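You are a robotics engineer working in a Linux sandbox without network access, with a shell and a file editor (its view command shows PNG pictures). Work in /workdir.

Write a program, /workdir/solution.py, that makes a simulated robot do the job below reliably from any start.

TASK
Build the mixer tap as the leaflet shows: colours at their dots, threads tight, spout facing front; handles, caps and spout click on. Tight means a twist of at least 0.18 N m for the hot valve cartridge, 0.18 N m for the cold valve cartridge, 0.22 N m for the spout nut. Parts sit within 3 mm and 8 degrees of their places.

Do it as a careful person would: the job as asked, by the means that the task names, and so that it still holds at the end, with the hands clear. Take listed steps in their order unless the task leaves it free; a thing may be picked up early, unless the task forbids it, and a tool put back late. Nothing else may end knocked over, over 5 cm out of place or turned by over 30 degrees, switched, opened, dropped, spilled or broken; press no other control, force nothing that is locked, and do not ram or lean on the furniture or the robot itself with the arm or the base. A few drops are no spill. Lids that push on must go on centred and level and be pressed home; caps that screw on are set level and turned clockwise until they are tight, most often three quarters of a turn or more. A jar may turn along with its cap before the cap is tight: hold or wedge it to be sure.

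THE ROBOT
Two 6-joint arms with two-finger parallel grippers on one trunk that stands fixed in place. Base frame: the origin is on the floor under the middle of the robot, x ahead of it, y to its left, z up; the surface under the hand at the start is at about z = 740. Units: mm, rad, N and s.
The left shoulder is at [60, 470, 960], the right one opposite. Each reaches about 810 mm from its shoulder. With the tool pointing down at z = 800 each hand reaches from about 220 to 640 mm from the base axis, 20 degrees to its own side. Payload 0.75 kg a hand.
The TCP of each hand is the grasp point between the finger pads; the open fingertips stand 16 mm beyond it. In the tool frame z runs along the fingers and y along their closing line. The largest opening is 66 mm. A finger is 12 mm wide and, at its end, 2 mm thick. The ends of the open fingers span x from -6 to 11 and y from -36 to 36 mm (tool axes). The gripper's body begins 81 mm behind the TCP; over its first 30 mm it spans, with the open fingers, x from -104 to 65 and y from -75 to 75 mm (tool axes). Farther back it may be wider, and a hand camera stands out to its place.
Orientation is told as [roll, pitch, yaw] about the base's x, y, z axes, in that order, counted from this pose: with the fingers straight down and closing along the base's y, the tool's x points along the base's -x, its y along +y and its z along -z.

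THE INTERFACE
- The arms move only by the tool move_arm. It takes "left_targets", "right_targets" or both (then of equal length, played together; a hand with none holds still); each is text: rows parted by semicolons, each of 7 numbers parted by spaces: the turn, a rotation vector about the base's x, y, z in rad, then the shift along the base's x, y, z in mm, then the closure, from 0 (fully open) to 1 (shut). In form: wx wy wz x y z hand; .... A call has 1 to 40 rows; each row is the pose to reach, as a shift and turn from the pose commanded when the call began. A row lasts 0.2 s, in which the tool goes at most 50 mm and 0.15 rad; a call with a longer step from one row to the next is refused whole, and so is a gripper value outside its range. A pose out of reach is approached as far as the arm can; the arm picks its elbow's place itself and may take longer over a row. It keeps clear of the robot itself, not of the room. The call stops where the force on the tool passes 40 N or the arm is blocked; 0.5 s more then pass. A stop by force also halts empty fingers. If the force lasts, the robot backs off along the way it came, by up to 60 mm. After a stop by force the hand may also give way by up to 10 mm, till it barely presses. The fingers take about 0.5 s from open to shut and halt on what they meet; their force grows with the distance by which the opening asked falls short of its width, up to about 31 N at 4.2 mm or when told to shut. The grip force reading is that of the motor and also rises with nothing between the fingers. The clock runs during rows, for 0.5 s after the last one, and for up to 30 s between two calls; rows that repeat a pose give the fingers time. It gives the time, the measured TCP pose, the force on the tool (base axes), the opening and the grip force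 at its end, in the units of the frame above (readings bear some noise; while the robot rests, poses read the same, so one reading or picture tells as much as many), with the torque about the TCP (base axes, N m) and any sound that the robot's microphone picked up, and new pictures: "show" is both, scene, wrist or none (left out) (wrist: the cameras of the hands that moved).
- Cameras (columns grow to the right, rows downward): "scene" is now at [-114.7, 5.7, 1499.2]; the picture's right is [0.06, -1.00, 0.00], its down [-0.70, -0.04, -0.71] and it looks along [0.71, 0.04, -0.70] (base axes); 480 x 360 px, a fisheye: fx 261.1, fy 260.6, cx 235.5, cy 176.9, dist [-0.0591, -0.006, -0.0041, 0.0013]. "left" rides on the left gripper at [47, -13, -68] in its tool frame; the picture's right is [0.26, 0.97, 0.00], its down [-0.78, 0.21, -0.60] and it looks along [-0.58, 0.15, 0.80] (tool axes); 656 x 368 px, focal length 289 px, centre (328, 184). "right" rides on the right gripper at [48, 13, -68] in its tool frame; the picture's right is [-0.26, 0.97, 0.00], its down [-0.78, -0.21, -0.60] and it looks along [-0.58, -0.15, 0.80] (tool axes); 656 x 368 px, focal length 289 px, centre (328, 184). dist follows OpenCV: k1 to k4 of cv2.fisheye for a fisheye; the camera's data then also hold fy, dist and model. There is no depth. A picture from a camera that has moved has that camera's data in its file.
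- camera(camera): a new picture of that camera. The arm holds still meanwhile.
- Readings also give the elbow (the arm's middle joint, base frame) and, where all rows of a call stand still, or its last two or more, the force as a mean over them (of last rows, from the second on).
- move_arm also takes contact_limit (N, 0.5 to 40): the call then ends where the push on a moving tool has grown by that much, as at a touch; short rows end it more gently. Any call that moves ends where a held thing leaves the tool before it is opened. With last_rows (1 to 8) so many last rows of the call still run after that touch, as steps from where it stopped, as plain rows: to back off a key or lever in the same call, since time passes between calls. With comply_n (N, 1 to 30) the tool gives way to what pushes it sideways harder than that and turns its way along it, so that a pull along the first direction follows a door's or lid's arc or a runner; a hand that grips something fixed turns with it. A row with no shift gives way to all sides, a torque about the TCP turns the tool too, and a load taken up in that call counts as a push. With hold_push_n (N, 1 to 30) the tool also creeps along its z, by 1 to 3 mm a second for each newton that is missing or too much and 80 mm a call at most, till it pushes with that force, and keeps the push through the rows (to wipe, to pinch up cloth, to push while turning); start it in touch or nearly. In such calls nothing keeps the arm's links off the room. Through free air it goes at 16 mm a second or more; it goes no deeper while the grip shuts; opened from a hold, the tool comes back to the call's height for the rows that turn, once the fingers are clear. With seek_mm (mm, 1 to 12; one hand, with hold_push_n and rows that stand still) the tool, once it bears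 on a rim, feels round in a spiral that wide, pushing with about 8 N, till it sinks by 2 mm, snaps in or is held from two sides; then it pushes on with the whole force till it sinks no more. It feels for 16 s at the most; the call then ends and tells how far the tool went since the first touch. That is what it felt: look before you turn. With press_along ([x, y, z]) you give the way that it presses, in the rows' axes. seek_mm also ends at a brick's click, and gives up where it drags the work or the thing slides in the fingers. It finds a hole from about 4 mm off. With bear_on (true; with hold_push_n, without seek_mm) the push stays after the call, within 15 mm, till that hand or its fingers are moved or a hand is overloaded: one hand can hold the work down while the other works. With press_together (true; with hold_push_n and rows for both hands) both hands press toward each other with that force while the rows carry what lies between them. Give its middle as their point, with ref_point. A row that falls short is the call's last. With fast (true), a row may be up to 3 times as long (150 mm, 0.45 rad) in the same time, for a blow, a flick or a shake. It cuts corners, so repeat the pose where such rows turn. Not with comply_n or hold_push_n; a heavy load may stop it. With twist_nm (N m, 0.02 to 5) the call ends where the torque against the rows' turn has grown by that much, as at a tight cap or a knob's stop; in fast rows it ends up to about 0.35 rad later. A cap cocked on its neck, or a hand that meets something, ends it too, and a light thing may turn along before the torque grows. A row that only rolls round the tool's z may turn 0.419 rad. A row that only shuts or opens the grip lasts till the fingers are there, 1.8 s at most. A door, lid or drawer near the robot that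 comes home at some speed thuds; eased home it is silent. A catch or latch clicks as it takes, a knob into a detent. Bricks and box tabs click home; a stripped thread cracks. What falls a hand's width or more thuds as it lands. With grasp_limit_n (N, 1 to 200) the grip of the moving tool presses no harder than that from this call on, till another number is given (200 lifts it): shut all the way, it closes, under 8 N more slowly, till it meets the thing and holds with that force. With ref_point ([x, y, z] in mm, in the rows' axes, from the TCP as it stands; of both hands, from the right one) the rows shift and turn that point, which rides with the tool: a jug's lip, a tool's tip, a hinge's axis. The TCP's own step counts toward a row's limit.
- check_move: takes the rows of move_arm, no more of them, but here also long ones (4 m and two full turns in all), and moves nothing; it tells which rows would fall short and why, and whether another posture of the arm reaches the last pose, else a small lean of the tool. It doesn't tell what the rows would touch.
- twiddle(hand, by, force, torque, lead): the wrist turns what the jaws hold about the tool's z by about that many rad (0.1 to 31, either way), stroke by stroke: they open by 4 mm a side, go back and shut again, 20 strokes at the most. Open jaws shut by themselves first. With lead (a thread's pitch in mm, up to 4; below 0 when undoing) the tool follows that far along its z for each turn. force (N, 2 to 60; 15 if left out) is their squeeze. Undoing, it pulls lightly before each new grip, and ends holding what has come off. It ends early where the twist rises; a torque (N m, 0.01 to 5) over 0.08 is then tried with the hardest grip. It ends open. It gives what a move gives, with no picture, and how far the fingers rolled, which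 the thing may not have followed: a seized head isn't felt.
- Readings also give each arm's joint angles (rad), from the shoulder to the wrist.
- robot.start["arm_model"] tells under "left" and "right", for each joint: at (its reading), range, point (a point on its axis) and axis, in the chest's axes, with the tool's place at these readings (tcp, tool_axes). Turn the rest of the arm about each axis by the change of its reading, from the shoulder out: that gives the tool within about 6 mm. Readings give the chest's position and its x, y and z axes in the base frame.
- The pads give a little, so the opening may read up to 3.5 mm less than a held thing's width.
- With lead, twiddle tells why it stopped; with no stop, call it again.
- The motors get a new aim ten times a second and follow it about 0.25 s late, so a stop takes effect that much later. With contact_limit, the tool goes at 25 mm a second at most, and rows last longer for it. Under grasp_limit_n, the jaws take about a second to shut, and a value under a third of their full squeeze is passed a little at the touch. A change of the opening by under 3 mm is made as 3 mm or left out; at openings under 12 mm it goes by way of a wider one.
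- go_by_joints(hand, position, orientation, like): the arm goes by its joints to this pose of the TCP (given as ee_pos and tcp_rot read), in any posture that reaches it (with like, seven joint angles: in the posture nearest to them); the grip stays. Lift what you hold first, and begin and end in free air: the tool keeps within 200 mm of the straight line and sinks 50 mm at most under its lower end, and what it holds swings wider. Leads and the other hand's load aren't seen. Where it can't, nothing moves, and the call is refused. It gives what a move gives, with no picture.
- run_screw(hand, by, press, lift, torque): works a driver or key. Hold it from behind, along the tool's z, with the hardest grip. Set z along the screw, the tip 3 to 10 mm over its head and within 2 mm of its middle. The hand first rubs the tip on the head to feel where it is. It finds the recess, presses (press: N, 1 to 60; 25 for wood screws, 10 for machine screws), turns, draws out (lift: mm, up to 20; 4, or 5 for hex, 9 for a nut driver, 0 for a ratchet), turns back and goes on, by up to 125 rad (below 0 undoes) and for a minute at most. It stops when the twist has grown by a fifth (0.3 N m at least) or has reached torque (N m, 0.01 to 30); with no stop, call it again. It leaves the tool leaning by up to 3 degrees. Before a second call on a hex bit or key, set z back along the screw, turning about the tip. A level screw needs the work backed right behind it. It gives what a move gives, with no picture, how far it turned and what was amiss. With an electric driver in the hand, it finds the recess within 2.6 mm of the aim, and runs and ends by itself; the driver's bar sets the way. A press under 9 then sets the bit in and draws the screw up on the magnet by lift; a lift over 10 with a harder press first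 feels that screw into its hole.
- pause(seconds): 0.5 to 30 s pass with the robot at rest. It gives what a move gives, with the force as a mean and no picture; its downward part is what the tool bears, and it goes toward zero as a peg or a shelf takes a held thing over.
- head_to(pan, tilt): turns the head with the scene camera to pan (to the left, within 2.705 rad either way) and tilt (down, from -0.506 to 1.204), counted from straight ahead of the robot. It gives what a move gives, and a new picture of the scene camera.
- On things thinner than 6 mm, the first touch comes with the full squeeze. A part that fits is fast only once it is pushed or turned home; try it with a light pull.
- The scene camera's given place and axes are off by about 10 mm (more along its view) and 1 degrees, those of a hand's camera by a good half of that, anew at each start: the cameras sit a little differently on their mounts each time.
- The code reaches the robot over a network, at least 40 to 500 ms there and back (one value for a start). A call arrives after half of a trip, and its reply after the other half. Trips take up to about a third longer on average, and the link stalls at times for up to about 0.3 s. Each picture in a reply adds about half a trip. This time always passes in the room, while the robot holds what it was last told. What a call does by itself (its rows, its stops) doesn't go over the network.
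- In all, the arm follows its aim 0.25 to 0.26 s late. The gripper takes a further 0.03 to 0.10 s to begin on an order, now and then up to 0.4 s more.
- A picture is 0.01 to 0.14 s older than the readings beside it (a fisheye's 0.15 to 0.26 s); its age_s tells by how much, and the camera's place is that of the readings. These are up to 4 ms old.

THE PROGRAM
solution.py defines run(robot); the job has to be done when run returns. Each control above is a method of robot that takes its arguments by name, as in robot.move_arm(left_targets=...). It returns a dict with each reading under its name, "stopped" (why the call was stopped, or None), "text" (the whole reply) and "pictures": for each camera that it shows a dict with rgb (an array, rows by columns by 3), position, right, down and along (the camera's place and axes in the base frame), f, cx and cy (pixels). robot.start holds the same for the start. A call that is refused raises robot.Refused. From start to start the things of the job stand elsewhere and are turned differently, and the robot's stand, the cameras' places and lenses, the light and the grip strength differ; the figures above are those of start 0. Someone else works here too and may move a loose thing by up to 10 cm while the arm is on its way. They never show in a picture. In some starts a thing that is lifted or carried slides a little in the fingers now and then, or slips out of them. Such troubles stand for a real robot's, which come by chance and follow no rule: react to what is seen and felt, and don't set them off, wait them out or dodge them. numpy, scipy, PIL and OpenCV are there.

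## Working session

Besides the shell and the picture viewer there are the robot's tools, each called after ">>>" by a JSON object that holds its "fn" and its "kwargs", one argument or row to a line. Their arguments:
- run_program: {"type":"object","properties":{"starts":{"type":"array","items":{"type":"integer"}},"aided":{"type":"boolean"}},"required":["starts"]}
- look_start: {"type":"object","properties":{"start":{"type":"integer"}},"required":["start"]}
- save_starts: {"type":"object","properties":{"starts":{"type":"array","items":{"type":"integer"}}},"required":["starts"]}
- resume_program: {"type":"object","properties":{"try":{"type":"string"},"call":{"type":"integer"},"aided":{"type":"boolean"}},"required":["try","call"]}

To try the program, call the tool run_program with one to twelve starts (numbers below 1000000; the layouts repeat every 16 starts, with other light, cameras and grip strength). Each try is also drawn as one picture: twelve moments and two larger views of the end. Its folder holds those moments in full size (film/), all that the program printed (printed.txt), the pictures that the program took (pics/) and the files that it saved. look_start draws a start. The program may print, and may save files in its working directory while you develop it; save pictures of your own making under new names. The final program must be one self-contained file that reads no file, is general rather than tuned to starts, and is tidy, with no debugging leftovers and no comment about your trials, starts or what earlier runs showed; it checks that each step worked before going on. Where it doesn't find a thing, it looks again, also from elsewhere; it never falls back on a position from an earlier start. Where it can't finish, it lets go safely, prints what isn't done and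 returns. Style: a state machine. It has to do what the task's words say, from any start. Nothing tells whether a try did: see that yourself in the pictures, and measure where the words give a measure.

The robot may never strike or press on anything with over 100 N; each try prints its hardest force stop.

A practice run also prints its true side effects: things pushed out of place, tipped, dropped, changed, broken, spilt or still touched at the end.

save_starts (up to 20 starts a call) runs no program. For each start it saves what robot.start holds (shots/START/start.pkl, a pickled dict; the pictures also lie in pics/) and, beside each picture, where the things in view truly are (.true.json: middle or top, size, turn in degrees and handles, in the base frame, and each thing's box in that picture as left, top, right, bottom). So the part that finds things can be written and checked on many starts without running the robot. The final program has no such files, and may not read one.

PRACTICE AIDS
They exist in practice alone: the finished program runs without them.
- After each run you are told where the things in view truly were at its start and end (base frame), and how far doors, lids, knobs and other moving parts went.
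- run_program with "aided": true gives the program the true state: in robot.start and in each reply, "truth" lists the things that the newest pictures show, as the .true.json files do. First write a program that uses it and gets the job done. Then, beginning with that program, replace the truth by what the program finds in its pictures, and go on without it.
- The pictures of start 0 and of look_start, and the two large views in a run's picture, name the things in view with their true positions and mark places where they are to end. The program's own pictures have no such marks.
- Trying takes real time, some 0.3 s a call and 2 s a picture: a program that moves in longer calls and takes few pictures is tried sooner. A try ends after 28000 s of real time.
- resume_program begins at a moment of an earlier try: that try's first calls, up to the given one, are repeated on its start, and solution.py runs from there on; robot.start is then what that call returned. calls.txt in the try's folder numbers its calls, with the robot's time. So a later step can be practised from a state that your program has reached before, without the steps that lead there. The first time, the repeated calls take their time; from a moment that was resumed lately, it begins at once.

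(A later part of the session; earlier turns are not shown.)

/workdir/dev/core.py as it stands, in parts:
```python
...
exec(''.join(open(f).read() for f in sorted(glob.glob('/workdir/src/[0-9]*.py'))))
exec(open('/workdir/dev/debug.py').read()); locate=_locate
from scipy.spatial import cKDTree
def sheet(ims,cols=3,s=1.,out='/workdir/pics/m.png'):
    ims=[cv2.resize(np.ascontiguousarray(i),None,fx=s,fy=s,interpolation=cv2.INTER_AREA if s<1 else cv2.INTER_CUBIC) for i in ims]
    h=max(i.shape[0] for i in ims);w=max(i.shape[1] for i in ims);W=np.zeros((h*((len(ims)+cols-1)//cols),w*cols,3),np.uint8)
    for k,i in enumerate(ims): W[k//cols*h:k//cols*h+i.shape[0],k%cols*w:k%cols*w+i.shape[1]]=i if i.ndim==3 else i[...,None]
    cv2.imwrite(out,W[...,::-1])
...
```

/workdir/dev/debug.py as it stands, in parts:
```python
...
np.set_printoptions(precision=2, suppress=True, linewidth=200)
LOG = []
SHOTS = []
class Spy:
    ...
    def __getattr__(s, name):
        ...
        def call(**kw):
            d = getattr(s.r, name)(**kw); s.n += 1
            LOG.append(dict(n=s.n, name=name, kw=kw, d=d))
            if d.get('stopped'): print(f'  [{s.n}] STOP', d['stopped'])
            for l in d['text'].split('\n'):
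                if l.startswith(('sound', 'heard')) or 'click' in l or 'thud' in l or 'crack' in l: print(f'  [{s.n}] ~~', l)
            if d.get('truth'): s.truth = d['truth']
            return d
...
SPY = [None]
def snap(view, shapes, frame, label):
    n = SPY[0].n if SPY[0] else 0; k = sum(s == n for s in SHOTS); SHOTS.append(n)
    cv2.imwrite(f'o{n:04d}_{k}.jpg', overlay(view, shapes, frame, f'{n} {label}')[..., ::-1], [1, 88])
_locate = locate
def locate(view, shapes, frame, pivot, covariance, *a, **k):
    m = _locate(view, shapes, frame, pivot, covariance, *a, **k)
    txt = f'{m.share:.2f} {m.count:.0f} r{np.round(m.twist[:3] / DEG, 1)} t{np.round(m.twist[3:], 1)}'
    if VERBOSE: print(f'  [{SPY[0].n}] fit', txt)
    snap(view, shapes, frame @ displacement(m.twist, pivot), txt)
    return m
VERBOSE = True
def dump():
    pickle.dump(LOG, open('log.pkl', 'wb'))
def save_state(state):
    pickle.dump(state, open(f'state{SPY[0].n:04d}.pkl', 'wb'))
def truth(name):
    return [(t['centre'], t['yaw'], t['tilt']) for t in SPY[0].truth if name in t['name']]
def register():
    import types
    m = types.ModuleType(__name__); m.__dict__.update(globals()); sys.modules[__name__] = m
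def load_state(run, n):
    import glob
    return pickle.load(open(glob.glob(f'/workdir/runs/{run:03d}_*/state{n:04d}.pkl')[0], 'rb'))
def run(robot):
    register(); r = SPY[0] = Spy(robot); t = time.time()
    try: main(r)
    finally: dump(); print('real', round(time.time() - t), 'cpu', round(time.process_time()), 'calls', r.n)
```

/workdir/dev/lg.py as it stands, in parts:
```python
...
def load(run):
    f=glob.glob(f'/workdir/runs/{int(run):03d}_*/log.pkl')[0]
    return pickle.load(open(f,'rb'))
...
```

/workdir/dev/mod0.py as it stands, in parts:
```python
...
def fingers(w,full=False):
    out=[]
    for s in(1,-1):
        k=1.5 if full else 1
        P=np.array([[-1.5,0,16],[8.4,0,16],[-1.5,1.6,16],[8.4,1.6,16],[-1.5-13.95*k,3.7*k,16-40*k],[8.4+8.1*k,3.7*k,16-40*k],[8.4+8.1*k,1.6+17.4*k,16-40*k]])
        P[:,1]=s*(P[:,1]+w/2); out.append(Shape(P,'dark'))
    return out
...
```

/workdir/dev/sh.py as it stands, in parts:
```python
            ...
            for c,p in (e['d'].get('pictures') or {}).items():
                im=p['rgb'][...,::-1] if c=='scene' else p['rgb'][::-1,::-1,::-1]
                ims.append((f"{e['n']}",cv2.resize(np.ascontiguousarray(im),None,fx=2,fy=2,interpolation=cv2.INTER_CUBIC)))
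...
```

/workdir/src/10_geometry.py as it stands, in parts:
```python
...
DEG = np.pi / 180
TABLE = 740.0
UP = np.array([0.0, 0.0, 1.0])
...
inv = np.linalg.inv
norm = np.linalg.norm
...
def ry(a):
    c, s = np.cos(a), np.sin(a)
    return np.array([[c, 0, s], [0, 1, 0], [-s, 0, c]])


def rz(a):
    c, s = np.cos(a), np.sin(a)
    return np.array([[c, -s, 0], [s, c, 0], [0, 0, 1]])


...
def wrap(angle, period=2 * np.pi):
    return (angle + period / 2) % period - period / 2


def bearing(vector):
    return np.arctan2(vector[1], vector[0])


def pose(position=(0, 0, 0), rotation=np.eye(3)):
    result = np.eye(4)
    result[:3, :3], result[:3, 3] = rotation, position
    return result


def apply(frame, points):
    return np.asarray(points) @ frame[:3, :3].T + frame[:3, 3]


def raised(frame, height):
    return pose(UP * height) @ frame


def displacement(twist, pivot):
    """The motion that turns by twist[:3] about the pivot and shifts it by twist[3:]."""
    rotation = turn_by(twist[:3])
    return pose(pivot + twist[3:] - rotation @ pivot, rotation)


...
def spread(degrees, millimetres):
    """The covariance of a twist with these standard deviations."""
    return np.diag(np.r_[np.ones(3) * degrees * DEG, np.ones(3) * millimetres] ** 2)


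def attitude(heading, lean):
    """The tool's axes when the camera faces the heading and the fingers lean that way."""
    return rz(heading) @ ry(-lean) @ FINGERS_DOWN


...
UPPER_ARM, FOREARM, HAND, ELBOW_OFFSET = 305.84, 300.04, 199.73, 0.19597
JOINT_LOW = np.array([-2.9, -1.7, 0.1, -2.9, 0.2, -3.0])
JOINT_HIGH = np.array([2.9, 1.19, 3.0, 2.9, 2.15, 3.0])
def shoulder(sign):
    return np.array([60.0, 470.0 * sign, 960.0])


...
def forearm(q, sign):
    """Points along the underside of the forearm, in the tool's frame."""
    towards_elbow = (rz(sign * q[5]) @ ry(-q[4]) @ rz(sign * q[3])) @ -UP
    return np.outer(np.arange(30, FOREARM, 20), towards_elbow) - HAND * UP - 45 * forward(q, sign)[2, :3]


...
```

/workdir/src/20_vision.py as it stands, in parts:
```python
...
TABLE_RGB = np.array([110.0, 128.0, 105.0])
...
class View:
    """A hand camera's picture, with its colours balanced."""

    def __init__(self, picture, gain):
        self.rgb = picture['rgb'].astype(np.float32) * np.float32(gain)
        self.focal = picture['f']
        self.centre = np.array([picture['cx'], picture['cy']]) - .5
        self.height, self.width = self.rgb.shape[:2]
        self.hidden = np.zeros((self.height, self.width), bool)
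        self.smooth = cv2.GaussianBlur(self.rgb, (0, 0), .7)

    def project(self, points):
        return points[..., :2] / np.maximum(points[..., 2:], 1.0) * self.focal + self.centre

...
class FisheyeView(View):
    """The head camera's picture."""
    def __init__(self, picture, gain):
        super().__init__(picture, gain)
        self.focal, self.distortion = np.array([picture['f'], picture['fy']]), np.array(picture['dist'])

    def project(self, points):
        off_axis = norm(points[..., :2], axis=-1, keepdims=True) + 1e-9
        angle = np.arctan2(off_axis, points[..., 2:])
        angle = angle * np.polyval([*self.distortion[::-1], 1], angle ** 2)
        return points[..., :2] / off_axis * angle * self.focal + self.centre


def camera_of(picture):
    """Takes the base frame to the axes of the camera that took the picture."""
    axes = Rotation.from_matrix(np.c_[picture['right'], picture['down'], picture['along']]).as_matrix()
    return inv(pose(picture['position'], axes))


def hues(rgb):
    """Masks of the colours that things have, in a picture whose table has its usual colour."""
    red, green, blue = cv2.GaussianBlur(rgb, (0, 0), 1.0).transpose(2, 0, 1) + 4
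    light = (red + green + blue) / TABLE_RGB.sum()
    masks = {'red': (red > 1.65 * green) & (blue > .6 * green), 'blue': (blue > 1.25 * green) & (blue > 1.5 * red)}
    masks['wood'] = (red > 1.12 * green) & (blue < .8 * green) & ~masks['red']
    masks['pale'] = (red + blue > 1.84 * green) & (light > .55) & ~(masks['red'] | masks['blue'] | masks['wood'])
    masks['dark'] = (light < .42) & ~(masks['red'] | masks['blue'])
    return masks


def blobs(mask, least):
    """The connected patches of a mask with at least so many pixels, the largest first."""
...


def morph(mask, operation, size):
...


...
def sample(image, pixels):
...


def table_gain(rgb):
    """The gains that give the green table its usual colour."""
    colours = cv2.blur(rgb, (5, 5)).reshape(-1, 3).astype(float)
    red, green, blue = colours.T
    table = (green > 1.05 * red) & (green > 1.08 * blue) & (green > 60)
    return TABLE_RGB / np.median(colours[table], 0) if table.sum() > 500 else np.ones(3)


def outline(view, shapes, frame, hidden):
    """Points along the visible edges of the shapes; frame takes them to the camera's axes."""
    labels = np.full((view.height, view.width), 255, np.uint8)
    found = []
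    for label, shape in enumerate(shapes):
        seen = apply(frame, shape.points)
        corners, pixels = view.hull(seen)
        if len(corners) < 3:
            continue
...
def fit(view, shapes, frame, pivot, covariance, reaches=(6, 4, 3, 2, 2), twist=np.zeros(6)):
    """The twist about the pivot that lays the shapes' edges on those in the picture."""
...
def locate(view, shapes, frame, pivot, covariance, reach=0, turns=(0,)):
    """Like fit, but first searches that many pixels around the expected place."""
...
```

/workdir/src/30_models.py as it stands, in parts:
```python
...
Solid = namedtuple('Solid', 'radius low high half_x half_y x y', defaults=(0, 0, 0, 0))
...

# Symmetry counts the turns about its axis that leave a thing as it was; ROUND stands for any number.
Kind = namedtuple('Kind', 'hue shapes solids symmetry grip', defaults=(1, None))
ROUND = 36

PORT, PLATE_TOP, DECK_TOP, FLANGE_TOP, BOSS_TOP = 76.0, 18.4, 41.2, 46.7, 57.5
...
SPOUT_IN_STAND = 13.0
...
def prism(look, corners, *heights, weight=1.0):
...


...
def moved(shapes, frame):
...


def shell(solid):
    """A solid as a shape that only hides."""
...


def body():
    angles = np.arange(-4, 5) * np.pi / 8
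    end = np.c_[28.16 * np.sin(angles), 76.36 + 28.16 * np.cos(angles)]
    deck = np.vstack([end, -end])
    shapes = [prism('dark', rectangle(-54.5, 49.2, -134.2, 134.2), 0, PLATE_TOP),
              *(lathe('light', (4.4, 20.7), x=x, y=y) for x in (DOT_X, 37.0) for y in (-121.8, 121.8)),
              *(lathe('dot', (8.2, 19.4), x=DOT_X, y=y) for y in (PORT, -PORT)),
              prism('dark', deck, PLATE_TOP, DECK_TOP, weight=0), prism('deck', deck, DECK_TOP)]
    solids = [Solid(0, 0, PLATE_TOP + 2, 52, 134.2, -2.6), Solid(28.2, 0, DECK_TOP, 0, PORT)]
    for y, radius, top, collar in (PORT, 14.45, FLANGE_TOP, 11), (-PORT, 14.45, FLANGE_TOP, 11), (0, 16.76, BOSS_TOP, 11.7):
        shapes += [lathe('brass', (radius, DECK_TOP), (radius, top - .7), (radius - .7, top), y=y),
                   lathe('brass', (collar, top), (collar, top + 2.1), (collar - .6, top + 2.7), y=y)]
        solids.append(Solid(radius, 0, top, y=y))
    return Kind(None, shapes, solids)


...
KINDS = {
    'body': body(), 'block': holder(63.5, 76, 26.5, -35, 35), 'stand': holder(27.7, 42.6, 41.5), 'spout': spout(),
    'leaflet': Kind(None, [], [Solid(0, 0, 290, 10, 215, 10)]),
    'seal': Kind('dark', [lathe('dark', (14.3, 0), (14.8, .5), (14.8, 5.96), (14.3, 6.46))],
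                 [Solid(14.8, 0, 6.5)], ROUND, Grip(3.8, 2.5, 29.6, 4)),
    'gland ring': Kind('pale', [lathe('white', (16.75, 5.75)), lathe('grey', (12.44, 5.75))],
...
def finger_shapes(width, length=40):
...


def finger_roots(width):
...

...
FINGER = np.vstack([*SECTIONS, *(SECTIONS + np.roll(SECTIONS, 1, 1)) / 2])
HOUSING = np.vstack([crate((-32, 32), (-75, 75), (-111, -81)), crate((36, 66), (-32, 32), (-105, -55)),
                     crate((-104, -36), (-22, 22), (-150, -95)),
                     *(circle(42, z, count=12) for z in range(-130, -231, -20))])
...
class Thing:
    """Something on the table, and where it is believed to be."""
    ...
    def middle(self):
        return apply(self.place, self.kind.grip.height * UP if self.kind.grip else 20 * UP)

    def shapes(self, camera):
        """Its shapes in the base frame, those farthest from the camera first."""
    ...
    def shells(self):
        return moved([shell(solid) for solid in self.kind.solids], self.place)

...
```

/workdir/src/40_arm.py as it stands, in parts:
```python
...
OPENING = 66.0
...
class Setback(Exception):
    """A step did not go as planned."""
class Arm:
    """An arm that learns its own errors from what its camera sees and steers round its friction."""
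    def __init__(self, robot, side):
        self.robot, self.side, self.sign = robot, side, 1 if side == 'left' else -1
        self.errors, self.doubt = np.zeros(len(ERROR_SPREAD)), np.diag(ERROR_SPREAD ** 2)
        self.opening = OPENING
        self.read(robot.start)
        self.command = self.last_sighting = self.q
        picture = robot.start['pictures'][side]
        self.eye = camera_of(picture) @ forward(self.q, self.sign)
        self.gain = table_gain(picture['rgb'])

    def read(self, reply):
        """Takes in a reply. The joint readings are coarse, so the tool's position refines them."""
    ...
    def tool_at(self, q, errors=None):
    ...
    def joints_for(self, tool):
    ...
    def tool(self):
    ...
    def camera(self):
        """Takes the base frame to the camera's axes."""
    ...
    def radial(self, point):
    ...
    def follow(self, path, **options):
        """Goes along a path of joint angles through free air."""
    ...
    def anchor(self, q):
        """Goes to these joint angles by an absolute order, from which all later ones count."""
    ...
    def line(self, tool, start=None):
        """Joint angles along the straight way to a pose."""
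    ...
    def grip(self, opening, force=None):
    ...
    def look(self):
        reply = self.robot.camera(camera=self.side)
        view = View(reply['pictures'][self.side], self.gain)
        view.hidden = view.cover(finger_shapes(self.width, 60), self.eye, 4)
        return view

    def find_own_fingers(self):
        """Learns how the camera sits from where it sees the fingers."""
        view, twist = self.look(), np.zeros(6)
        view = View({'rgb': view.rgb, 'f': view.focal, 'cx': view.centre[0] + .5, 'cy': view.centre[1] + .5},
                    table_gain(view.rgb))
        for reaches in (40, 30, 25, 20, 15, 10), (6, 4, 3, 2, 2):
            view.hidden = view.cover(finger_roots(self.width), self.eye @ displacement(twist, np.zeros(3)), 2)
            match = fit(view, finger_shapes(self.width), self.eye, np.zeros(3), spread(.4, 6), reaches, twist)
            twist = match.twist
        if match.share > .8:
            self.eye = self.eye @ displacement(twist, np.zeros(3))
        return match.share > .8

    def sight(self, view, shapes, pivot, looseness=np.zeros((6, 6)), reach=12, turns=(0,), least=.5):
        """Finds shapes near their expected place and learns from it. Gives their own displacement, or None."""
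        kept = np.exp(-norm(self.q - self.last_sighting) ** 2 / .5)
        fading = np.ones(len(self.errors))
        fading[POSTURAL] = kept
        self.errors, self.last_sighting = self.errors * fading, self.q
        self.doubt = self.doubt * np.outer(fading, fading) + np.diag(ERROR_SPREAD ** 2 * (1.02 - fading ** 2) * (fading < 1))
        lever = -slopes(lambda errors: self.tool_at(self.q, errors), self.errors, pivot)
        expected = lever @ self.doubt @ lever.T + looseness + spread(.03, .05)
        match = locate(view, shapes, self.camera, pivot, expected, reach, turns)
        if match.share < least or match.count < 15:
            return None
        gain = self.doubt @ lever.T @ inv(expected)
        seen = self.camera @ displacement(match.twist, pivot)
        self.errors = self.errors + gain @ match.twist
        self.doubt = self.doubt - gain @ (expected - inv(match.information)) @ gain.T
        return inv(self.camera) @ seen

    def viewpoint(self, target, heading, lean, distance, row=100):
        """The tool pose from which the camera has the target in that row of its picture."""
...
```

```bash
cd /workdir && cat > src/50_bench.py <<'E'
# ---------------------------------------------------------------- what is on the table

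LEAFLET_LEAN = 22 * DEG


class Bench:
    """The table and what is known to be on it."""

    def __init__(self, picture):
        """Finds the table, the tap's body and the leaflet in a picture of the head camera."""
        view, cell, corner = FisheyeView(picture, table_gain(picture['rgb'])), 2, np.array([150, -700])
        grid = np.dstack([*np.mgrid[:380, :700] * cell + corner[:, None, None], np.full((380, 700), TABLE + 8)])
        plan = sample(view.rgb, view.project(apply(camera_of(picture), grid)))
        masks = hues(plan)
        green = blobs(morph(~np.any(list(masks.values()), 0), cv2.MORPH_OPEN, 9), 10000)
        if not green:
            raise Setback('the table was not seen')
        self.edge = cv2.convexHull(np.float32(grid[green[0]][:, :2]))
        table = cv2.fillConvexPoly(np.zeros(plan.shape[:2], np.uint8), cv2.convexHull(cv2.findNonZero(np.uint8(green[0]))), 1) > 0
        self.things = []
        for blob in blobs(morph(morph(masks['dark'] & table, cv2.MORPH_CLOSE, 41), cv2.MORPH_OPEN, 31), 4000):
            middle, size, angle = cv2.minAreaRect(np.float32(grid[blob][:, :2]))
            if norm(np.sort(size) - [115, 275]) < 45:
                yaw = wrap(angle * DEG + (np.pi / 2 if size[0] > size[1] else 0), np.pi)
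                self.body = Thing('body', pose([*middle, TABLE], rz(yaw)))
                self.things.append(self.body)
                break
        else:
            raise Setback("the tap's body was not seen")
        behind = table & (grid[..., 0] > self.body.place[0, 3] + 60)
        for blob in blobs(morph(masks['pale'] & behind, cv2.MORPH_OPEN, 15), 3000)[:1]:
            x, y, _ = grid[blob].T
            foot = np.percentile(x, 1)
            middle = np.percentile(y[x < foot + 40], [2, 98]).mean()
            self.things.append(Thing('leaflet', pose([foot, middle, TABLE], ry(LEAFLET_LEAN))))
        self.plan = plan

    def inside(self, point):
        """How far a point lies within the table's edge."""
        return cv2.pointPolygonTest(self.edge, (float(point[0]), float(point[1])), True)
E
cd dev; cat > t23.py <<'E'
from core import *
ims=[]
for d in sorted(glob.glob('../runs/027_*')):
    L=pickle.load(open(d+'/log.pkl','rb'));p=L[-1]['d']['pictures']['scene']
    if not ims: ims.append(cv2.resize(p['rgb'],(506,380)))
    try: b=Bench(p)
    except Setback as e: print(d,e); continue
    sp=[t for t in json.load(open(f'../shots/{d.split("start")[1]}/pics/000_scene.true.json'))['things'] if 'swan' in t['name']][0]['centre']
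    print(d[-7:],b.body.place[:2,3]-sp[:2]-[-49,310],round(bearing(b.body.place[:3,0])/DEG,1),[t.place[:2,3]-b.body.place[:2,3] for t in b.things[1:]])
    im=b.plan.clip(0,255).astype(np.uint8).copy();f=lambda P:np.int32((P[...,:2]-[150,-700])/2)[...,::-1].copy()
    cv2.polylines(im,[f(b.edge)],True,(255,0,0))
    for t in b.things: cv2.polylines(im,[cv2.convexHull(f(t.shells()[0].points))],True,(255,255,0))
    ims.append(im[::-1,::-1])
sheet(ims[:9],3,.6)
E
python3 t23.py
```

```text
../runs/027_start0 the tap's body was not seen
../runs/027_start1 the tap's body was not seen
../runs/027_start10 the tap's body was not seen
../runs/027_start13 the tap's body was not seen
start14 [-9. -8.] 0.0 [array([189.,  73.])]
../runs/027_start2 the tap's body was not seen
_start3 [ 177. -704.] -90.0 [array([ 65., 915.])]
../runs/027_start5 the tap's body was not seen
../runs/027_start6 the tap's body was not seen
../runs/027_start7 the tap's body was not seen
../runs/027_start8 the tap's body was not seen
../runs/027_start9 the tap's body was not seen
```

View /workdir/pics/m.png

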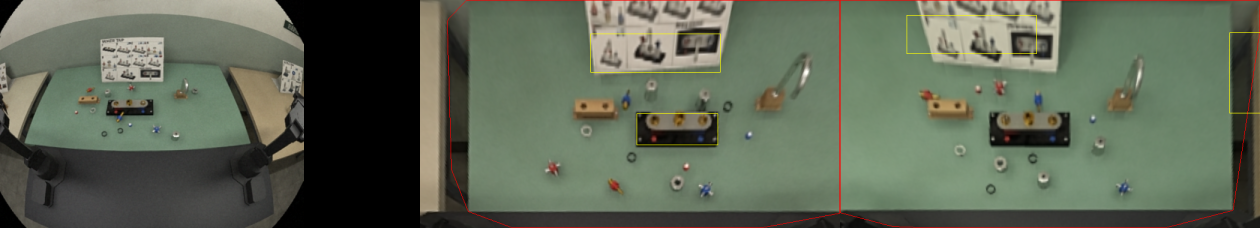

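```bash
cd /workdir && python3 - <<'E'
s=open('src/20_vision.py').read()
s=s.replace("""    return masks
""","""    masks['green'] = (green > 1.08 * red) & (green > 1.1 * blue) & (light > .5)
    return masks
""")
open('src/20_vision.py','w').write(s)
s=open('src/50_bench.py').read()
s=s.replace("morph(~np.any(list(masks.values()), 0), cv2.MORPH_OPEN, 9)","morph(masks['green'], cv2.MORPH_OPEN, 9)")
s=s.replace("""        for blob in blobs(morph(morph(masks['dark'] & table, cv2.MORPH_CLOSE, 41), cv2.MORPH_OPEN, 31), 4000):
""","""        for blob in blobs(morph(morph(table & ~masks['green'], cv2.MORPH_CLOSE, 3), cv2.MORPH_OPEN, 35), 4000):
""").replace("[115, 275]) < 45:","[120, 275]) < 50 and masks['dark'][blob].mean() > .3:")
open('src/50_bench.py','w').write(s)
E
cd dev; python3 t23.py
```

```text
_start0 [ 6.73 12.04] 3.1 [array([239.27,  48.96])]
_start1 [-1.  2.] 0.0 [array([183., 128.])]
start10 [-2. -6.] 0.0 [array([218., 117.])]
start13 [ 11. -17.] 0.0 [array([201.  , -15.36])]
start14 [-9. -7.] 0.0 [array([189.,  72.])]
_start2 [11.  9.] 0.0 [array([207.,  68.])]
_start3 [-10.  16.] 0.0 [array([202., 109.])]
_start5 [14. -3.] 0.0 [array([ 232., -113.])]
_start6 [ 16.91 -21.  ] -1.3 [array([201.97, -49.  ])]
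_start7 [-1.06 20.63] 1.3 [array([179.06,  77.37])]
_start8 [-10.  -1.] 0.0 [array([186.,  28.])]
_start9 [10.96  6.92] -2.2 [array([197.04,  84.08])]
```

View /workdir/pics/m.png

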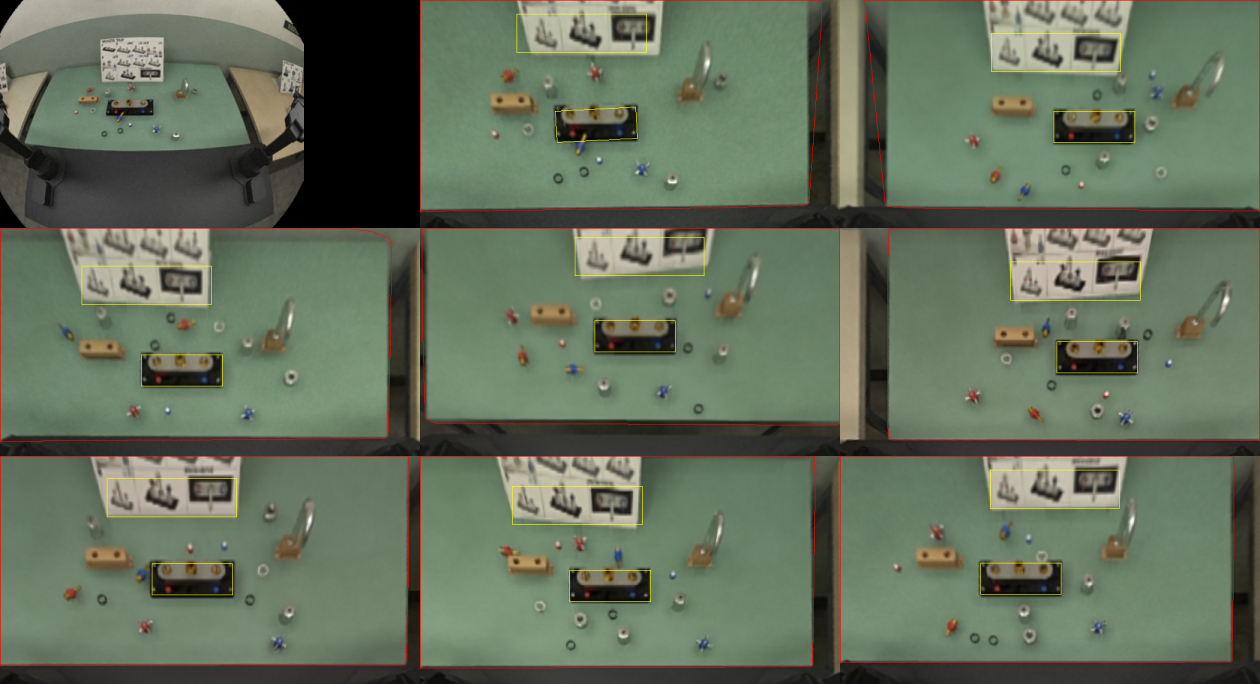

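```bash
cd /workdir && python3 - <<'E'
s=open('src/20_vision.py').read()
s=s.replace("self.focal, self.distortion = np.array([picture['f'], picture['fy']]), np.array(picture['dist'])","self.scale, self.distortion = np.array([picture['f'], picture['fy']]), np.array(picture['dist'])")
s=s.replace("angle * self.focal + self.centre","angle * self.scale + self.centre")
open('src/20_vision.py','w').write(s)
E
cat > src/50_bench.py <<'E'
# ---------------------------------------------------------------- what is on the table

INVENTORY = {name: 2 if name in ('seal', 'shroud') else 1 for name, kind in KINDS.items() if kind.hue}
LEAFLET_LEAN = 22 * DEG


def lying(middle, direction, kind):
    """The pose of a part on its side, with its top pointing in that direction."""
    axes = rz(direction) @ ry(np.pi / 2)
    return pose(middle + kind.solids[0].radius * UP - axes @ UP * kind.grip.height, axes)


def resting_poses(name, spot):
    """The ways in which a thing may rest at a spot of the table."""
    if 'cartridge' in name:
        return [lying(spot, direction, KINDS[name]) for direction in np.arange(0, 360, 24) * DEG]
    return [pose(spot, rz(yaw * DEG)) for yaw in ((0, 22, 45, 67) if 'handle' in name else (0,))]


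def leeway(thing, shift):
    """How far a thing on the table may be from where it is believed to be."""
    if thing.place[2, 2] < .9:
        tip = np.r_[np.cross(UP, thing.place[:3, 2]) * 4 * DEG, 0, 0, 0]
        return spread([.01, .01, 10], [shift, shift, .5]) + np.outer(tip, tip)
    yaw = {ROUND: .01, 4: 12, 1: 3}[thing.kind.symmetry]
    return spread([.01, .01, yaw], [shift, shift, .2])


class Bench:
    """The table and what is known to be on it."""

    def __init__(self, picture):
        """Finds the table, the tap's body and the leaflet in a picture of the head camera."""
        view, camera = FisheyeView(picture, table_gain(picture['rgb'])), camera_of(picture)
        grid = np.dstack([*np.mgrid[150:930:2, -700:700:2], np.full((390, 700), TABLE + 8)])
        masks = hues(sample(view.rgb, view.project(apply(camera, grid))))
        green = blobs(morph(masks['green'], cv2.MORPH_OPEN, 9), 10000)
        if not green:
            raise Setback('the table was not seen')
        self.edge = cv2.convexHull(np.float32(grid[green[0]][:, :2]))
        table = np.zeros(grid.shape[:2], np.uint8)
        cv2.fillConvexPoly(table, cv2.convexHull(cv2.findNonZero(np.uint8(green[0]))), 1)
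        self.things, self.body = [], None
        for blob in blobs(morph(morph(table > masks['green'], cv2.MORPH_CLOSE, 3), cv2.MORPH_OPEN, 35), 4000):
            points = np.float32(grid[blob][:, :2])
            if masks['pale'][blob].mean() > .4:
                self.add_leaflet(points)
            elif masks['dark'][blob].mean() > .3:
                self.add_body(points, view, camera)
        if not self.body:
            raise Setback("the tap's body was not seen")

    def add_leaflet(self, points):
        y = np.unique(points[:, 1])
        x = np.array([points[points[:, 1] == column, 0].min() for column in y])
        foot = x < np.percentile(x, 30) + 25
        for slack in 20, 10, 10:
            slope, offset = np.polyfit(y[foot], x[foot], 1)
            foot = np.abs(x - slope * y - offset) < slack
        middle = (y[foot].min() + y[foot].max()) / 2
        axes = rz(-np.arctan(slope)) @ ry(LEAFLET_LEAN)
        self.things.append(Thing('leaflet', pose([slope * middle + offset, middle, TABLE], axes)))

    def add_body(self, points, view, camera):
        middle, size, angle = cv2.minAreaRect(points)
        yaw = wrap(angle * DEG + (np.pi / 2 if size[0] > size[1] else 0), np.pi)
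        body = Thing('body', pose([*middle, TABLE], rz(yaw)))
        match = fit(view, body.shapes(camera), camera, body.middle, spread([.001, .001, 3], [12, 12, .001]))
        if match.share > .5 and norm(np.sort(size) - [120, 275]) < 60:
            body.place = displacement(match.twist * [0, 0, 1, 1, 1, 0], body.middle) @ body.place
            self.body = body
            self.things.append(body)

    def inside(self, point):
        """How far a point lies within the table's edge."""
        return cv2.pointPolygonTest(self.edge, (float(point[0]), float(point[1])), True)

    def named(self, name):
        return [thing for thing in self.things if thing.name == name]

    def missing(self):
        return [name for name, count in INVENTORY.items() if len(self.named(name)) < count]

    def cover(self, view, camera, but=None, margin=3):
        """The pixels that known things take up."""
        shells = [shape for thing in self.things if thing is not but for shape in thing.shells()]
        return view.cover(shells, camera, margin)

    def discover(self, view, camera):
        """Adds the missing things that a hand camera's picture shows on the table."""
        masks, eye = hues(view.rgb * table_gain(view.rgb)), inv(camera)
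        table = view.cover([prism('dark', self.edge[:, 0], TABLE)], camera)
        free = morph(table, cv2.MORPH_ERODE, 15) & ~view.hidden & ~self.cover(view, camera, margin=5)
        for hue in 'red', 'blue', 'wood', 'pale', 'dark':
            for blob in blobs(morph(masks[hue] & free, cv2.MORPH_CLOSE, 5), 40)[:8]:
                names = [name for name in self.missing() if KINDS[name].hue == hue]
                if names and free[blob].mean() > .5:
                    found = self.identify(view, camera, blob & free, names, eye)
                    self.things += found
                    free &= ~view.cover([shape for thing in found for shape in thing.shells()], camera, 5)

    def identify(self, view, camera, blob, names, eye):
        """The thing whose outline best fits a patch of colour, if any does."""
        rows, columns = np.nonzero(blob)
        ray = eye[:3, :3] @ view.ray(np.array([columns.min() + columns.max(), rows.min() + rows.max()]) / 2)
        best, found = .55, []
        for name in names:
            height = 13 if 'cartridge' in name else .7 * max(solid.high for solid in KINDS[name].solids)
            distance = (TABLE + height - eye[2, 3]) / ray[2]
            if not 0 < distance < 520:
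                continue
            for place in resting_poses(name, eye[:3, 3] + distance * ray - height * UP):
                thing = Thing(name, place)
                match = locate(view, thing.shapes(camera), camera, thing.middle, leeway(thing, 6),
                               0 if 'cartridge' in name else 14)
                thing.place = displacement(match.twist, thing.middle) @ place
                area = view.cover(thing.shells(), camera, 2)
                whole = not (area & view.hidden).any() and not area[[0, -1]].any() and not area[:, [0, -1]].any()
                score = match.share * area[blob].mean() ** .5 * whole
                if score > best:
                    best, found, thing.score = score, [thing], score
        if found and found[0].name == 'stand':
            found.append(Thing('spout', raised(found[0].place, SPOUT_IN_STAND)))
        return found
E
cat > src/60_planner.py <<'E'
# ---------------------------------------------------------------- choosing arms, grips and ways

HEADINGS = np.arange(0, 360, 10) * DEG
Choice = namedtuple('Choice', 'cost tool')
NOTHING = Choice(np.inf, None)


class Planner:
    """Weighs the poses of an arm by its reach and by how clear it stays of a set of things."""

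    def __init__(self, things):
        self.things = things

    def clearance(self, arm, q, opening, load=np.zeros((0, 3))):
        """The least gap between the things and the gripper, the forearm and what is held."""
        finger = FINGER + [0, opening / 2, 0]
        points = apply(arm.tool_at(q), np.vstack([HOUSING, forearm(q, arm.sign), finger, finger * [1, -1, 1], load]))
        least = min(25, points[:len(HOUSING), 2].min() - TABLE)
        for thing in self.things:
            near = points[((points - thing.middle) ** 2).sum(1) < (thing.kind.extent + least) ** 2]
            if len(near):
                least = min(least, thing.distance(near).min())
        return least

    @staticmethod
    def strain(arm, tool):
        """The cost of a pose for the arm itself: a stretched elbow and a straight wrist steer badly."""
        if norm(tool[:3, 3] - HAND * tool[:3, 2] - shoulder(arm.sign)) > 650:
            return np.inf
        q = arm.joints_for(tool)
        bend = q[2] - ELBOW_OFFSET
        if bend < .3 or (q < JOINT_LOW + .06).any() or (q > JOINT_HIGH - .06).any():
            return np.inf
        return 8 * max(0, .9 - bend) ** 2 + 15 * max(0, .6 - q[4]) ** 2 + .1 * q[3] ** 2 + .03 * q[5] ** 2

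    def cost(self, arm, tool, opening):
        strain = self.strain(arm, tool)
        gap = self.clearance(arm, arm.joints_for(tool), opening) if strain < np.inf else 0
        return strain + 8 * max(0, 1 - gap / 12) ** 2 if gap > 1.5 else np.inf

    def best(self, arm, tools, opening, extras=None):
        """The cheapest of some tool poses."""
        extras = np.zeros(len(tools)) if extras is None else extras
        floors, choice = [self.strain(arm, tool) + extra for tool, extra in zip(tools, extras)], NOTHING
        for index in np.argsort(floors):
            if floors[index] >= choice.cost:
                break
            cost = self.cost(arm, tools[index], opening) + extras[index]
            if cost < choice.cost:
                choice = Choice(cost, tools[index])
        return choice

    def vantage(self, arm, target, distance, swing=0.0):
        """A pose from which the camera sees the target from about above, swung that far from straight ahead."""
        options = [(arm.radial(target) + swing + turn * DEG, lean * DEG, 2 * (turn / 40) ** 2 + (lean / 20) ** 2)
                   for turn in range(-40, 41, 20) for lean in range(-10, 51, 10)]
        tools = [arm.viewpoint(target, heading, lean, distance) for heading, lean, _ in options]
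        return self.best(arm, tools, OPENING + 10, [extra for _, _, extra in options])

    def way(self, arm, goal, load=np.zeros((0, 3))):
        """Joint angles along a way to a pose: up, across at the least height that keeps clear, and down."""
        start, ways = arm.tool, []
        low = max(start[2, 3], goal[2, 3])
        for height in low + np.array([0, 25, 50, 80, 120, 170, 230]):
            up = arm.line(raised(start, height - start[2, 3]))
            down = arm.line(raised(goal, height - goal[2, 3]), goal)[::-1] + [arm.joints_for(goal)]
            across = list(np.linspace(up[-1], down[0], 3 + int(np.abs(down[0] - up[-1]).max() / .04)))
            gap = min(self.clearance(arm, q, arm.opening, load) for q in across)
            sag = min(arm.tool_at(q)[2, 3] for q in across) - min(height, TABLE + 45)
            ways.append((min(gap, 20 + sag), up + down))
            if ways[-1][0] >= 18:
                break
        gap, path = max(ways, key=lambda way: way[0])
        if gap < 4:
            raise Setback(f'the {arm.side} arm has no clear way')
        return path
E
python3 - <<'E'
s=open('/workdir/src/30_models.py').read()
s=s.replace('''Kind = namedtuple('Kind', 'hue shapes solids symmetry grip', defaults=(1, None))
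ROUND = 36
''','''ROUND = 36
''').replace('''# Symmetry counts the turns about its axis that leave a thing as it was; ROUND stands for any number.
''','')
s=s.replace('''def body():''','''class Kind:
    """A kind of thing. Its symmetry counts the turns about its axis that leave it as it was."""

    def __init__(self, hue, shapes, solids, symmetry=1, grip=None):
        self.hue, self.shapes, self.solids, self.symmetry, self.grip = hue, shapes, solids, symmetry, grip
        self.shells = [shell(solid) for solid in solids]
        self.corners = np.vstack([shape.points for shape in self.shells])
        self.middle = UP * (grip.height if grip else 20)
        self.extent = norm(self.corners - self.middle, axis=1).max()


def body():''')
s=s.replace("apply(self.place, self.kind.grip.height * UP if self.kind.grip else 20 * UP)","apply(self.place, self.kind.middle)")
s=s.replace("moved([shell(solid) for solid in self.kind.solids], self.place)","moved(self.kind.shells, self.place)")
s=s.replace("Solid(0, 0, 290, 10, 215, 10)","Solid(0, 0, 290, 10, 220, 10)")
open('/workdir/src/30_models.py','w').write(s)
s=open('/workdir/src/40_arm.py').read()
old=s[s.index("    def find_own_fingers"):s.index("    def sight(")]
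new='''    def find_own_fingers(self, view):
        """Learns how the camera sits from where it sees the fingers."""
        twist = np.zeros(6)
        for reaches in (40, 30, 25, 20, 15, 10), (6, 4, 3, 2, 2):
            view.hidden = view.cover(finger_roots(self.width), self.eye @ displacement(twist, np.zeros(3)), 2)
            match = fit(view, finger_shapes(self.width), self.eye, np.zeros(3), spread(.4, 6), reaches, twist)
            twist = match.twist
        if match.share > .8:
            self.eye = self.eye @ displacement(twist, np.zeros(3))
        return match.share > .8

'''
s=s.replace(old,new)
open('/workdir/src/40_arm.py','w').write(s)
E
cd dev; sed -i 's/im=b.plan.clip.*copy();f=/f=/; s/^    cv2.polylines(im,\[f(b.edge)\]/    v=FisheyeView(p,np.ones(3));im=sample(p["rgb"],v.project(apply(camera_of(p),np.dstack([*np.mgrid[150:930:2, -700:700:2], np.full((390, 700), 748)]))));cv2.polylines(im,[f(b.edge)]/; s/for t in b.things\[1:\]/for t in b.named("leaflet")/' t23.py; python3 t23.py
```

```text
_start0 [ 7.95 11.36] 0.7 [array([230.73,   6.64])]
_start1 [-2.14  3.66] -0.3 [array([179.54, 128.34])]
start10 [-3.6  -7.23] -0.3 [array([219.06, 125.23])]
start13 [  7.83 -16.95] -0.3 [array([211.56, -34.05])]
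start14 [-11.81  -6.3 ] -0.0 [array([193.83,  63.3 ])]
_start2 [6.88 9.85] 0.0 [array([205.54,  69.15])]
_start3 [-10.93  15.5 ] -0.3 [array([205.7, 119.5])]
_start5 [10.62 -4.01] 0.1 [array([ 232.53, -114.99])]
_start6 [ 15.28 -20.28] -1.0 [array([201.06, -47.72])]
_start7 [-3.72 19.76] 1.2 [array([177.93,  78.24])]
_start8 [-11.56  -3.14] 0.6 [array([182.87,  29.14])]
_start9 [8.82 5.38] -0.3 [array([202.1 ,  74.62])]
```

View /workdir/pics/m.png

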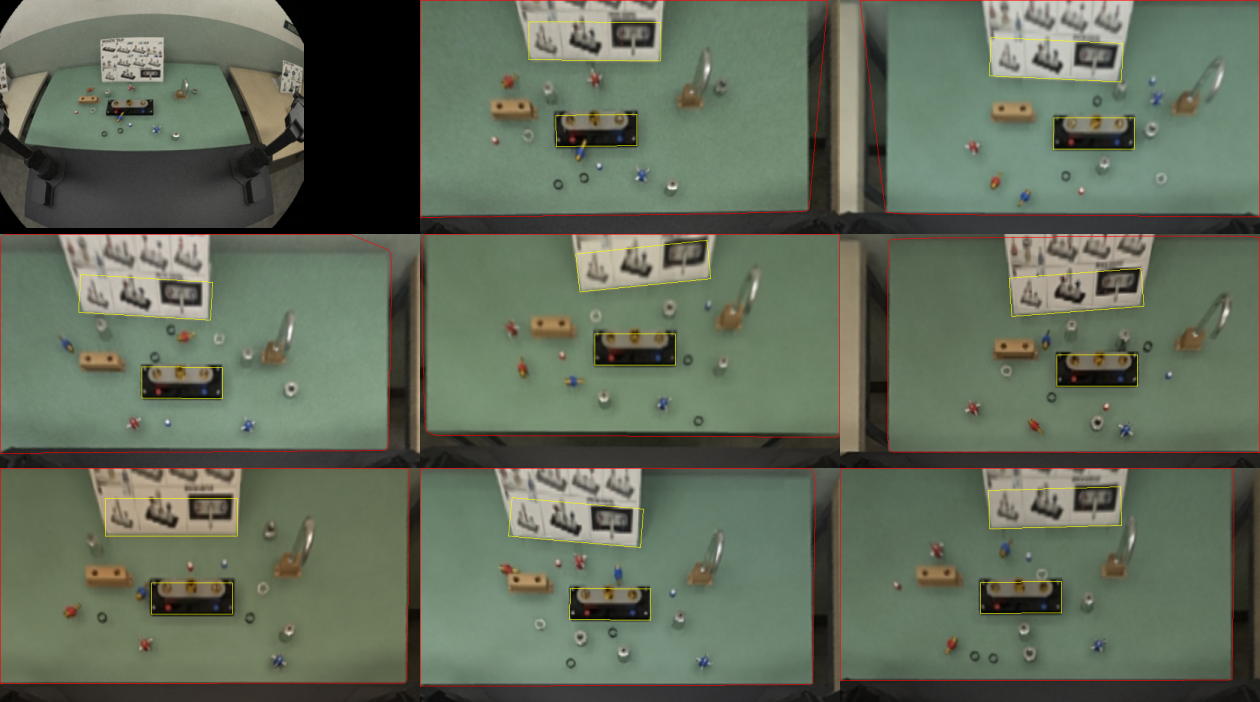

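```bash
cd /workdir && python3 - <<'E'
s=open('src/20_vision.py').read()
old=s[s.index("def table_gain"):s.index("def outline(")]
new='''def table_gain(pixels):
    """The gains that give the table its usual colour, from pixels that mostly show it."""
    return TABLE_RGB / np.median(pixels.reshape(-1, 3), 0).clip(10)


'''
s=s.replace(old,new)
s=s.replace('''    """A hand camera's picture, with its colours balanced."""

    def __init__(self, picture, gain):''','''    """A hand camera's picture, with its colours balanced."""

    def __init__(self, picture, gain=1.0):''')
s=s.replace('''    def __init__(self, picture, gain):
        super()''','''    def __init__(self, picture, gain=1.0):
        super()''')
open('src/20_vision.py','w').write(s)
s=open('src/50_bench.py').read()
s=s.replace('''        view, camera = FisheyeView(picture, table_gain(picture['rgb'])), camera_of(picture)
        grid = np.dstack([*np.mgrid[150:930:2, -700:700:2], np.full((390, 700), TABLE + 8)])
        masks = hues(sample(view.rgb, view.project(apply(camera, grid))))
''','''        grid = np.dstack([*np.mgrid[150:930:2, -700:700:2], np.full((390, 700), TABLE + 8)])
        camera = camera_of(picture)
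        pixels = FisheyeView(picture).project(apply(camera, grid))
        view = FisheyeView(picture, table_gain(sample(picture['rgb'], pixels[60:250, 150:550])))
        masks = hues(sample(view.rgb, pixels))
''')
s=s.replace('''        masks, eye = hues(view.rgb * table_gain(view.rgb)), inv(camera)
        table = view.cover([prism('dark', self.edge[:, 0], TABLE)], camera)
        free = morph(table, cv2.MORPH_ERODE, 15) & ~view.hidden & ~self.cover(view, camera, margin=5)
''','''        free, eye = self.bare(view, camera), inv(camera)
        if free.sum() < 3000:
            return
        masks = hues(view.rgb * table_gain(view.rgb[free]))
''')
s=s.replace('''    def discover(''','''    def bare(self, view, camera):
        """The pixels in which nothing known hides the table."""
        table = view.cover([prism('dark', self.edge[:, 0], TABLE)], camera)
        return morph(table, cv2.MORPH_ERODE, 15) & ~view.hidden & ~self.cover(view, camera, margin=5)

    def discover(''')
open('src/50_bench.py','w').write(s)
s=open('src/40_arm.py').read()
s=s.replace("self.gain = table_gain(picture['rgb'])","self.gain = np.ones(3)")
s=s.replace("view.hidden = view.cover(finger_shapes(self.width, 60), self.eye, 4)","view.hidden = view.cover(finger_shapes(self.width, 75), self.eye, 4)")
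open('src/40_arm.py','w').write(s)
s=open('src/30_models.py').read()
s=s.replace("""    'leaflet': Kind(""","""    'uncharted': Kind(None, [], [Solid(0, 0, 185, 300, 600)]),
    'leaflet': Kind(""")
open('src/30_models.py','w').write(s)
E
cat > src/70_job.py <<'E'
# ---------------------------------------------------------------- the job


class Job:
    def __init__(self, robot):
        self.robot = robot
        self.arms = [Arm(robot, 'left'), Arm(robot, 'right')]
        self.bench = None

    @property
    def planner(self):
        uncharted = [] if self.bench.named('spout') else [Thing('uncharted', pose([500, 0, TABLE]))]
        return Planner(self.bench.things + uncharted)

    def park_pose(self, arm):
        return pose([170, 690 * arm.sign, 1080], attitude(1.1 * arm.sign, 0))

    def travel(self, arm, goal):
        arm.follow(self.planner.way(arm, goal))

    def park(self, arm):
        self.travel(arm, self.park_pose(arm))

    def visit(self, arm, target, distance, swing=0.0):
        """Takes a picture of a place from about that distance."""
        for farther in 1, 1.15, 1.3, 1.5:
            choice = self.planner.vantage(arm, target, distance * farther, swing)
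            if choice.tool is not None:
                self.travel(arm, choice.tool)
                return arm.look()
        return None

    def see_body(self, arm, view, **search):
        body, hidden = self.bench.body, view.hidden
        view.hidden = hidden | self.bench.cover(view, arm.camera, but=body)
        seen = arm.sight(view, body.shapes(arm.camera), body.middle, **search)
        view.hidden = hidden
        return seen is not None

    def calibrate(self, arm):
        body, fingers = self.bench.body, False
        for swing in np.array([0, 35, -35, 15, -15]) * DEG:
            view = self.visit(arm, body.middle, 330, swing)
            arm.gain = arm.gain * table_gain(view.rgb[self.bench.bare(view, arm.camera)])
            fingers = fingers or arm.find_own_fingers(arm.look())
            if fingers and self.see_body(arm, arm.look(), reach=70, turns=np.arange(-9, 10, 3) * DEG):
                return
        raise Setback(f'the {arm.side} camera did not find its fingers and the body')

    def survey(self):
        for arm in self.arms:
            arm.anchor(arm.joints_for(self.park_pose(arm)))
        self.bench = Bench(self.robot.head_to(pan=0, tilt=.9)['pictures']['scene'])
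        for arm in self.arms:
            self.calibrate(arm)
            for x, y in (480, 120), (620, 60), (620, 250), (600, 430), (420, 420), (290, 330), (400, 240), (300, 60):
                view = self.visit(arm, np.array([x, y * arm.sign, TABLE]), 300)
                if view:
                    self.see_body(arm, view)
                    self.bench.discover(view, arm.camera)
            self.park(arm)
E
python3 - <<'E'
s=open('/workdir/dev/debug.py').read()
s=s.replace("LOG.append(dict(n=s.n, name=name, kw=kw, d=d))","""LOG.append(dict(n=s.n, name=name, kw=kw, d={**d, 'text': d['text'][:300] if name != 'camera' else '', 'pictures': {c: {**p, 'rgb': cv2.imencode('.png', p['rgb'])[1] if KEEP else None} for c, p in (d.get('pictures') or {}).items()}}))""")
s=s.replace("LOG = []","""LOG = []; KEEP = True
say = print; OUT = []
def print(*a, end='\\n'):
    with open('out.txt', 'a') as f: say(*a, end=end, file=f)""")
old=s[s.index("_locate = locate"):s.index("VERBOSE = True")]
new='''_locate = locate
QUIET = [0]
def locate(view, shapes, frame, pivot, covariance, *a, **k):
    m = _locate(view, shapes, frame, pivot, covariance, *a, **k)
    if QUIET[0]: return m
    txt = f'{m.share:.2f} {m.count:.0f} r{np.round(m.twist[:3] / DEG, 1)} t{np.round(m.twist[3:], 1)}'
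    if VERBOSE: print(f'  [{SPY[0].n}] fit', txt)
    snap(view, shapes, frame @ displacement(m.twist, pivot), txt)
    return m
_discover = Bench.discover
def discover(self, view, camera, *a, **k):
    QUIET[0] = 1; before = list(self.things); t = time.process_time()
    try: _discover(self, view, camera, *a, **k)
    finally: QUIET[0] = 0
    new = [t for t in self.things if t not in before]
    DISC.append((SPY[0].n, view.rgb.clip(0, 255).astype(np.uint8), view.focal, camera, np.packbits(view.hidden)))
    print(f'  [{SPY[0].n}] found', [(t.name, t.middle.round().tolist(), round(getattr(t, 'score', 0), 2)) for t in new], round(time.process_time() - t, 1))
DISC = []
if 'core' not in __name__: Bench.discover = discover
'''
s=s.replace(old,new)
s=s.replace("print('real'","say('real'")
open('/workdir/dev/debug.py','w').write(s)
s=open('/workdir/dev/core.py').read()
s=s.replace("locate=_locate","locate=_locate; print=say")
open('/workdir/dev/core.py','w').write(s)
s=open('/workdir/dev/sh.py').read()
s=s.replace("                im=p['rgb'][...,::-1] if","                if p['rgb'].ndim<3: p['rgb']=cv2.imdecode(p['rgb'],1)\n                im=p['rgb'][...,::-1] if")
open('/workdir/dev/sh.py','w').write(s)
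E
cat > dev/e6.py <<'E'
def main(r):
    job = Job(r)
    try: job.survey()
    finally:
        pickle.dump(DISC, open('disc.pkl', 'wb')); save_state(job)
        for a in job.arms: print(a.errors[:6] / DEG, a.errors[6:9], inv(a.eye)[:3, 3])
        say('missing', job.bench.missing())
E
dev/build.sh dev/debug.py dev/e6.py
```

```text
1127 solution.py
```

>>> {"fn": "run_program", "kwargs": {
  "starts": [0,13],
  "aided": true
}}

```text
start 0: the program ran to its end; ended at 78 s after 51 calls; force stops 0; side effects: none; picture: runs/028_start0/film.png
truly, at the start (base frame, mm): valve seal middle [314.0, 230.0, 743.0], turned -159.0 degrees; chrome shroud middle [598.0, 248.0, 759.0], turned -87.0 degrees; valve seal middle [335.0, 144.0, 743.0], turned 151.0 degrees; chrome shroud middle [291.0, -142.0, 759.0], turned -52.0 degrees; nylon gland ring middle [474.0, 325.0, 743.0], turned 135.0 degrees; spout nut middle [617.0, -309.0, 750.0], turned -172.0 degrees; swan neck spout middle [539.0, -210.0, 835.0], turned -90.0 degrees; hot valve cartridge middle [645.0, 377.0, 753.0], turned 123.0 degrees; cold valve cartridge middle [414.0, 149.0, 757.0], turned 141.0 degrees; hot cross handle middle [644.0, 101.0, 755.0], turned -165.0 degrees; cold cross handle middle [334.0, -47.0, 755.0], turned 126.0 degrees; cold index cap middle [370.0, 92.0, 746.0], turned -59.0 degrees
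truly, at the end (base frame, mm): chrome shroud middle [598.0, 248.0, 759.0], turned -87.0 degrees; chrome shroud middle [291.0, -142.0, 759.0], turned -52.0 degrees; spout nut middle [617.0, -309.0, 750.0], turned -172.0 degrees; swan neck spout middle [539.0, -210.0, 835.0], turned -90.0 degrees; hot valve cartridge middle [645.0, 377.0, 753.0], turned 123.0 degrees; cold valve cartridge middle [414.0, 149.0, 757.0], turned 141.0 degrees; hot cross handle middle [644.0, 101.0, 755.0], turned -165.0 degrees; cold cross handle middle [334.0, -47.0, 755.0], turned 126.0 degrees; leaflet middle [814.0, 100.0, 873.0], turned -91.0 degrees
missing ['block', 'seal', 'gland ring', 'red cartridge']
real 58 cpu 13 calls 51

start 13: the program ran to its end; ended at 94 s after 45 calls; force stops 0; side effects: none; picture: runs/028_start13/film.png
truly, at the start (base frame, mm): valve seal middle [505.0, -177.0, 743.0], turned -157.0 degrees; chrome shroud middle [365.0, 97.0, 759.0], turned -44.0 degrees; valve seal middle [305.0, -213.0, 743.0], turned 99.0 degrees; chrome shroud middle [474.0, -281.0, 759.0], turned 16.0 degrees; nylon gland ring middle [648.0, 129.0, 743.0], turned 132.0 degrees; spout nut middle [663.0, -112.0, 750.0], turned -142.0 degrees; swan neck spout middle [589.0, -310.0, 835.0], turned -90.0 degrees; hot valve cartridge middle [472.0, 368.0, 753.0], turned -177.0 degrees; cold valve cartridge middle [427.0, 195.0, 753.0], turned 94.0 degrees; hot cross handle middle [598.0, 405.0, 755.0], turned -8.0 degrees; cold cross handle middle [355.0, -95.0, 755.0], turned 118.0 degrees; hot index cap middle [517.0, 240.0, 746.0], turned -15.0 degrees; cold index cap middle [681.0, -242.0, 746.0], turned 48.0 degrees
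truly, at the end (base frame, mm): valve seal middle [505.0, -177.0, 743.0], turned -157.0 degrees; chrome shroud middle [365.0, 97.0, 759.0], turned -44.0 degrees; valve seal middle [305.0, -213.0, 743.0], turned 99.0 degrees; chrome shroud middle [474.0, -281.0, 759.0], turned 16.0 degrees; nylon gland ring middle [648.0, 129.0, 743.0], turned 132.0 degrees; spout nut middle [663.0, -112.0, 750.0], turned -142.0 degrees; swan neck spout middle [589.0, -310.0, 835.0], turned -90.0 degrees; hot valve cartridge middle [472.0, 368.0, 753.0], turned -177.0 degrees; cold valve cartridge middle [427.0, 195.0, 753.0], turned 94.0 degrees; hot cross handle middle [598.0, 405.0, 755.0], turned -8.0 degrees; cold cross handle middle [355.0, -95.0, 755.0], turned 118.0 degrees; hot index cap middle [517.0, 240.0, 746.0], turned -15.0 degrees; cold index cap middle [681.0, -242.0, 746.0], turned 48.0 degrees
missing []
real 57 cpu 10 calls 45
```

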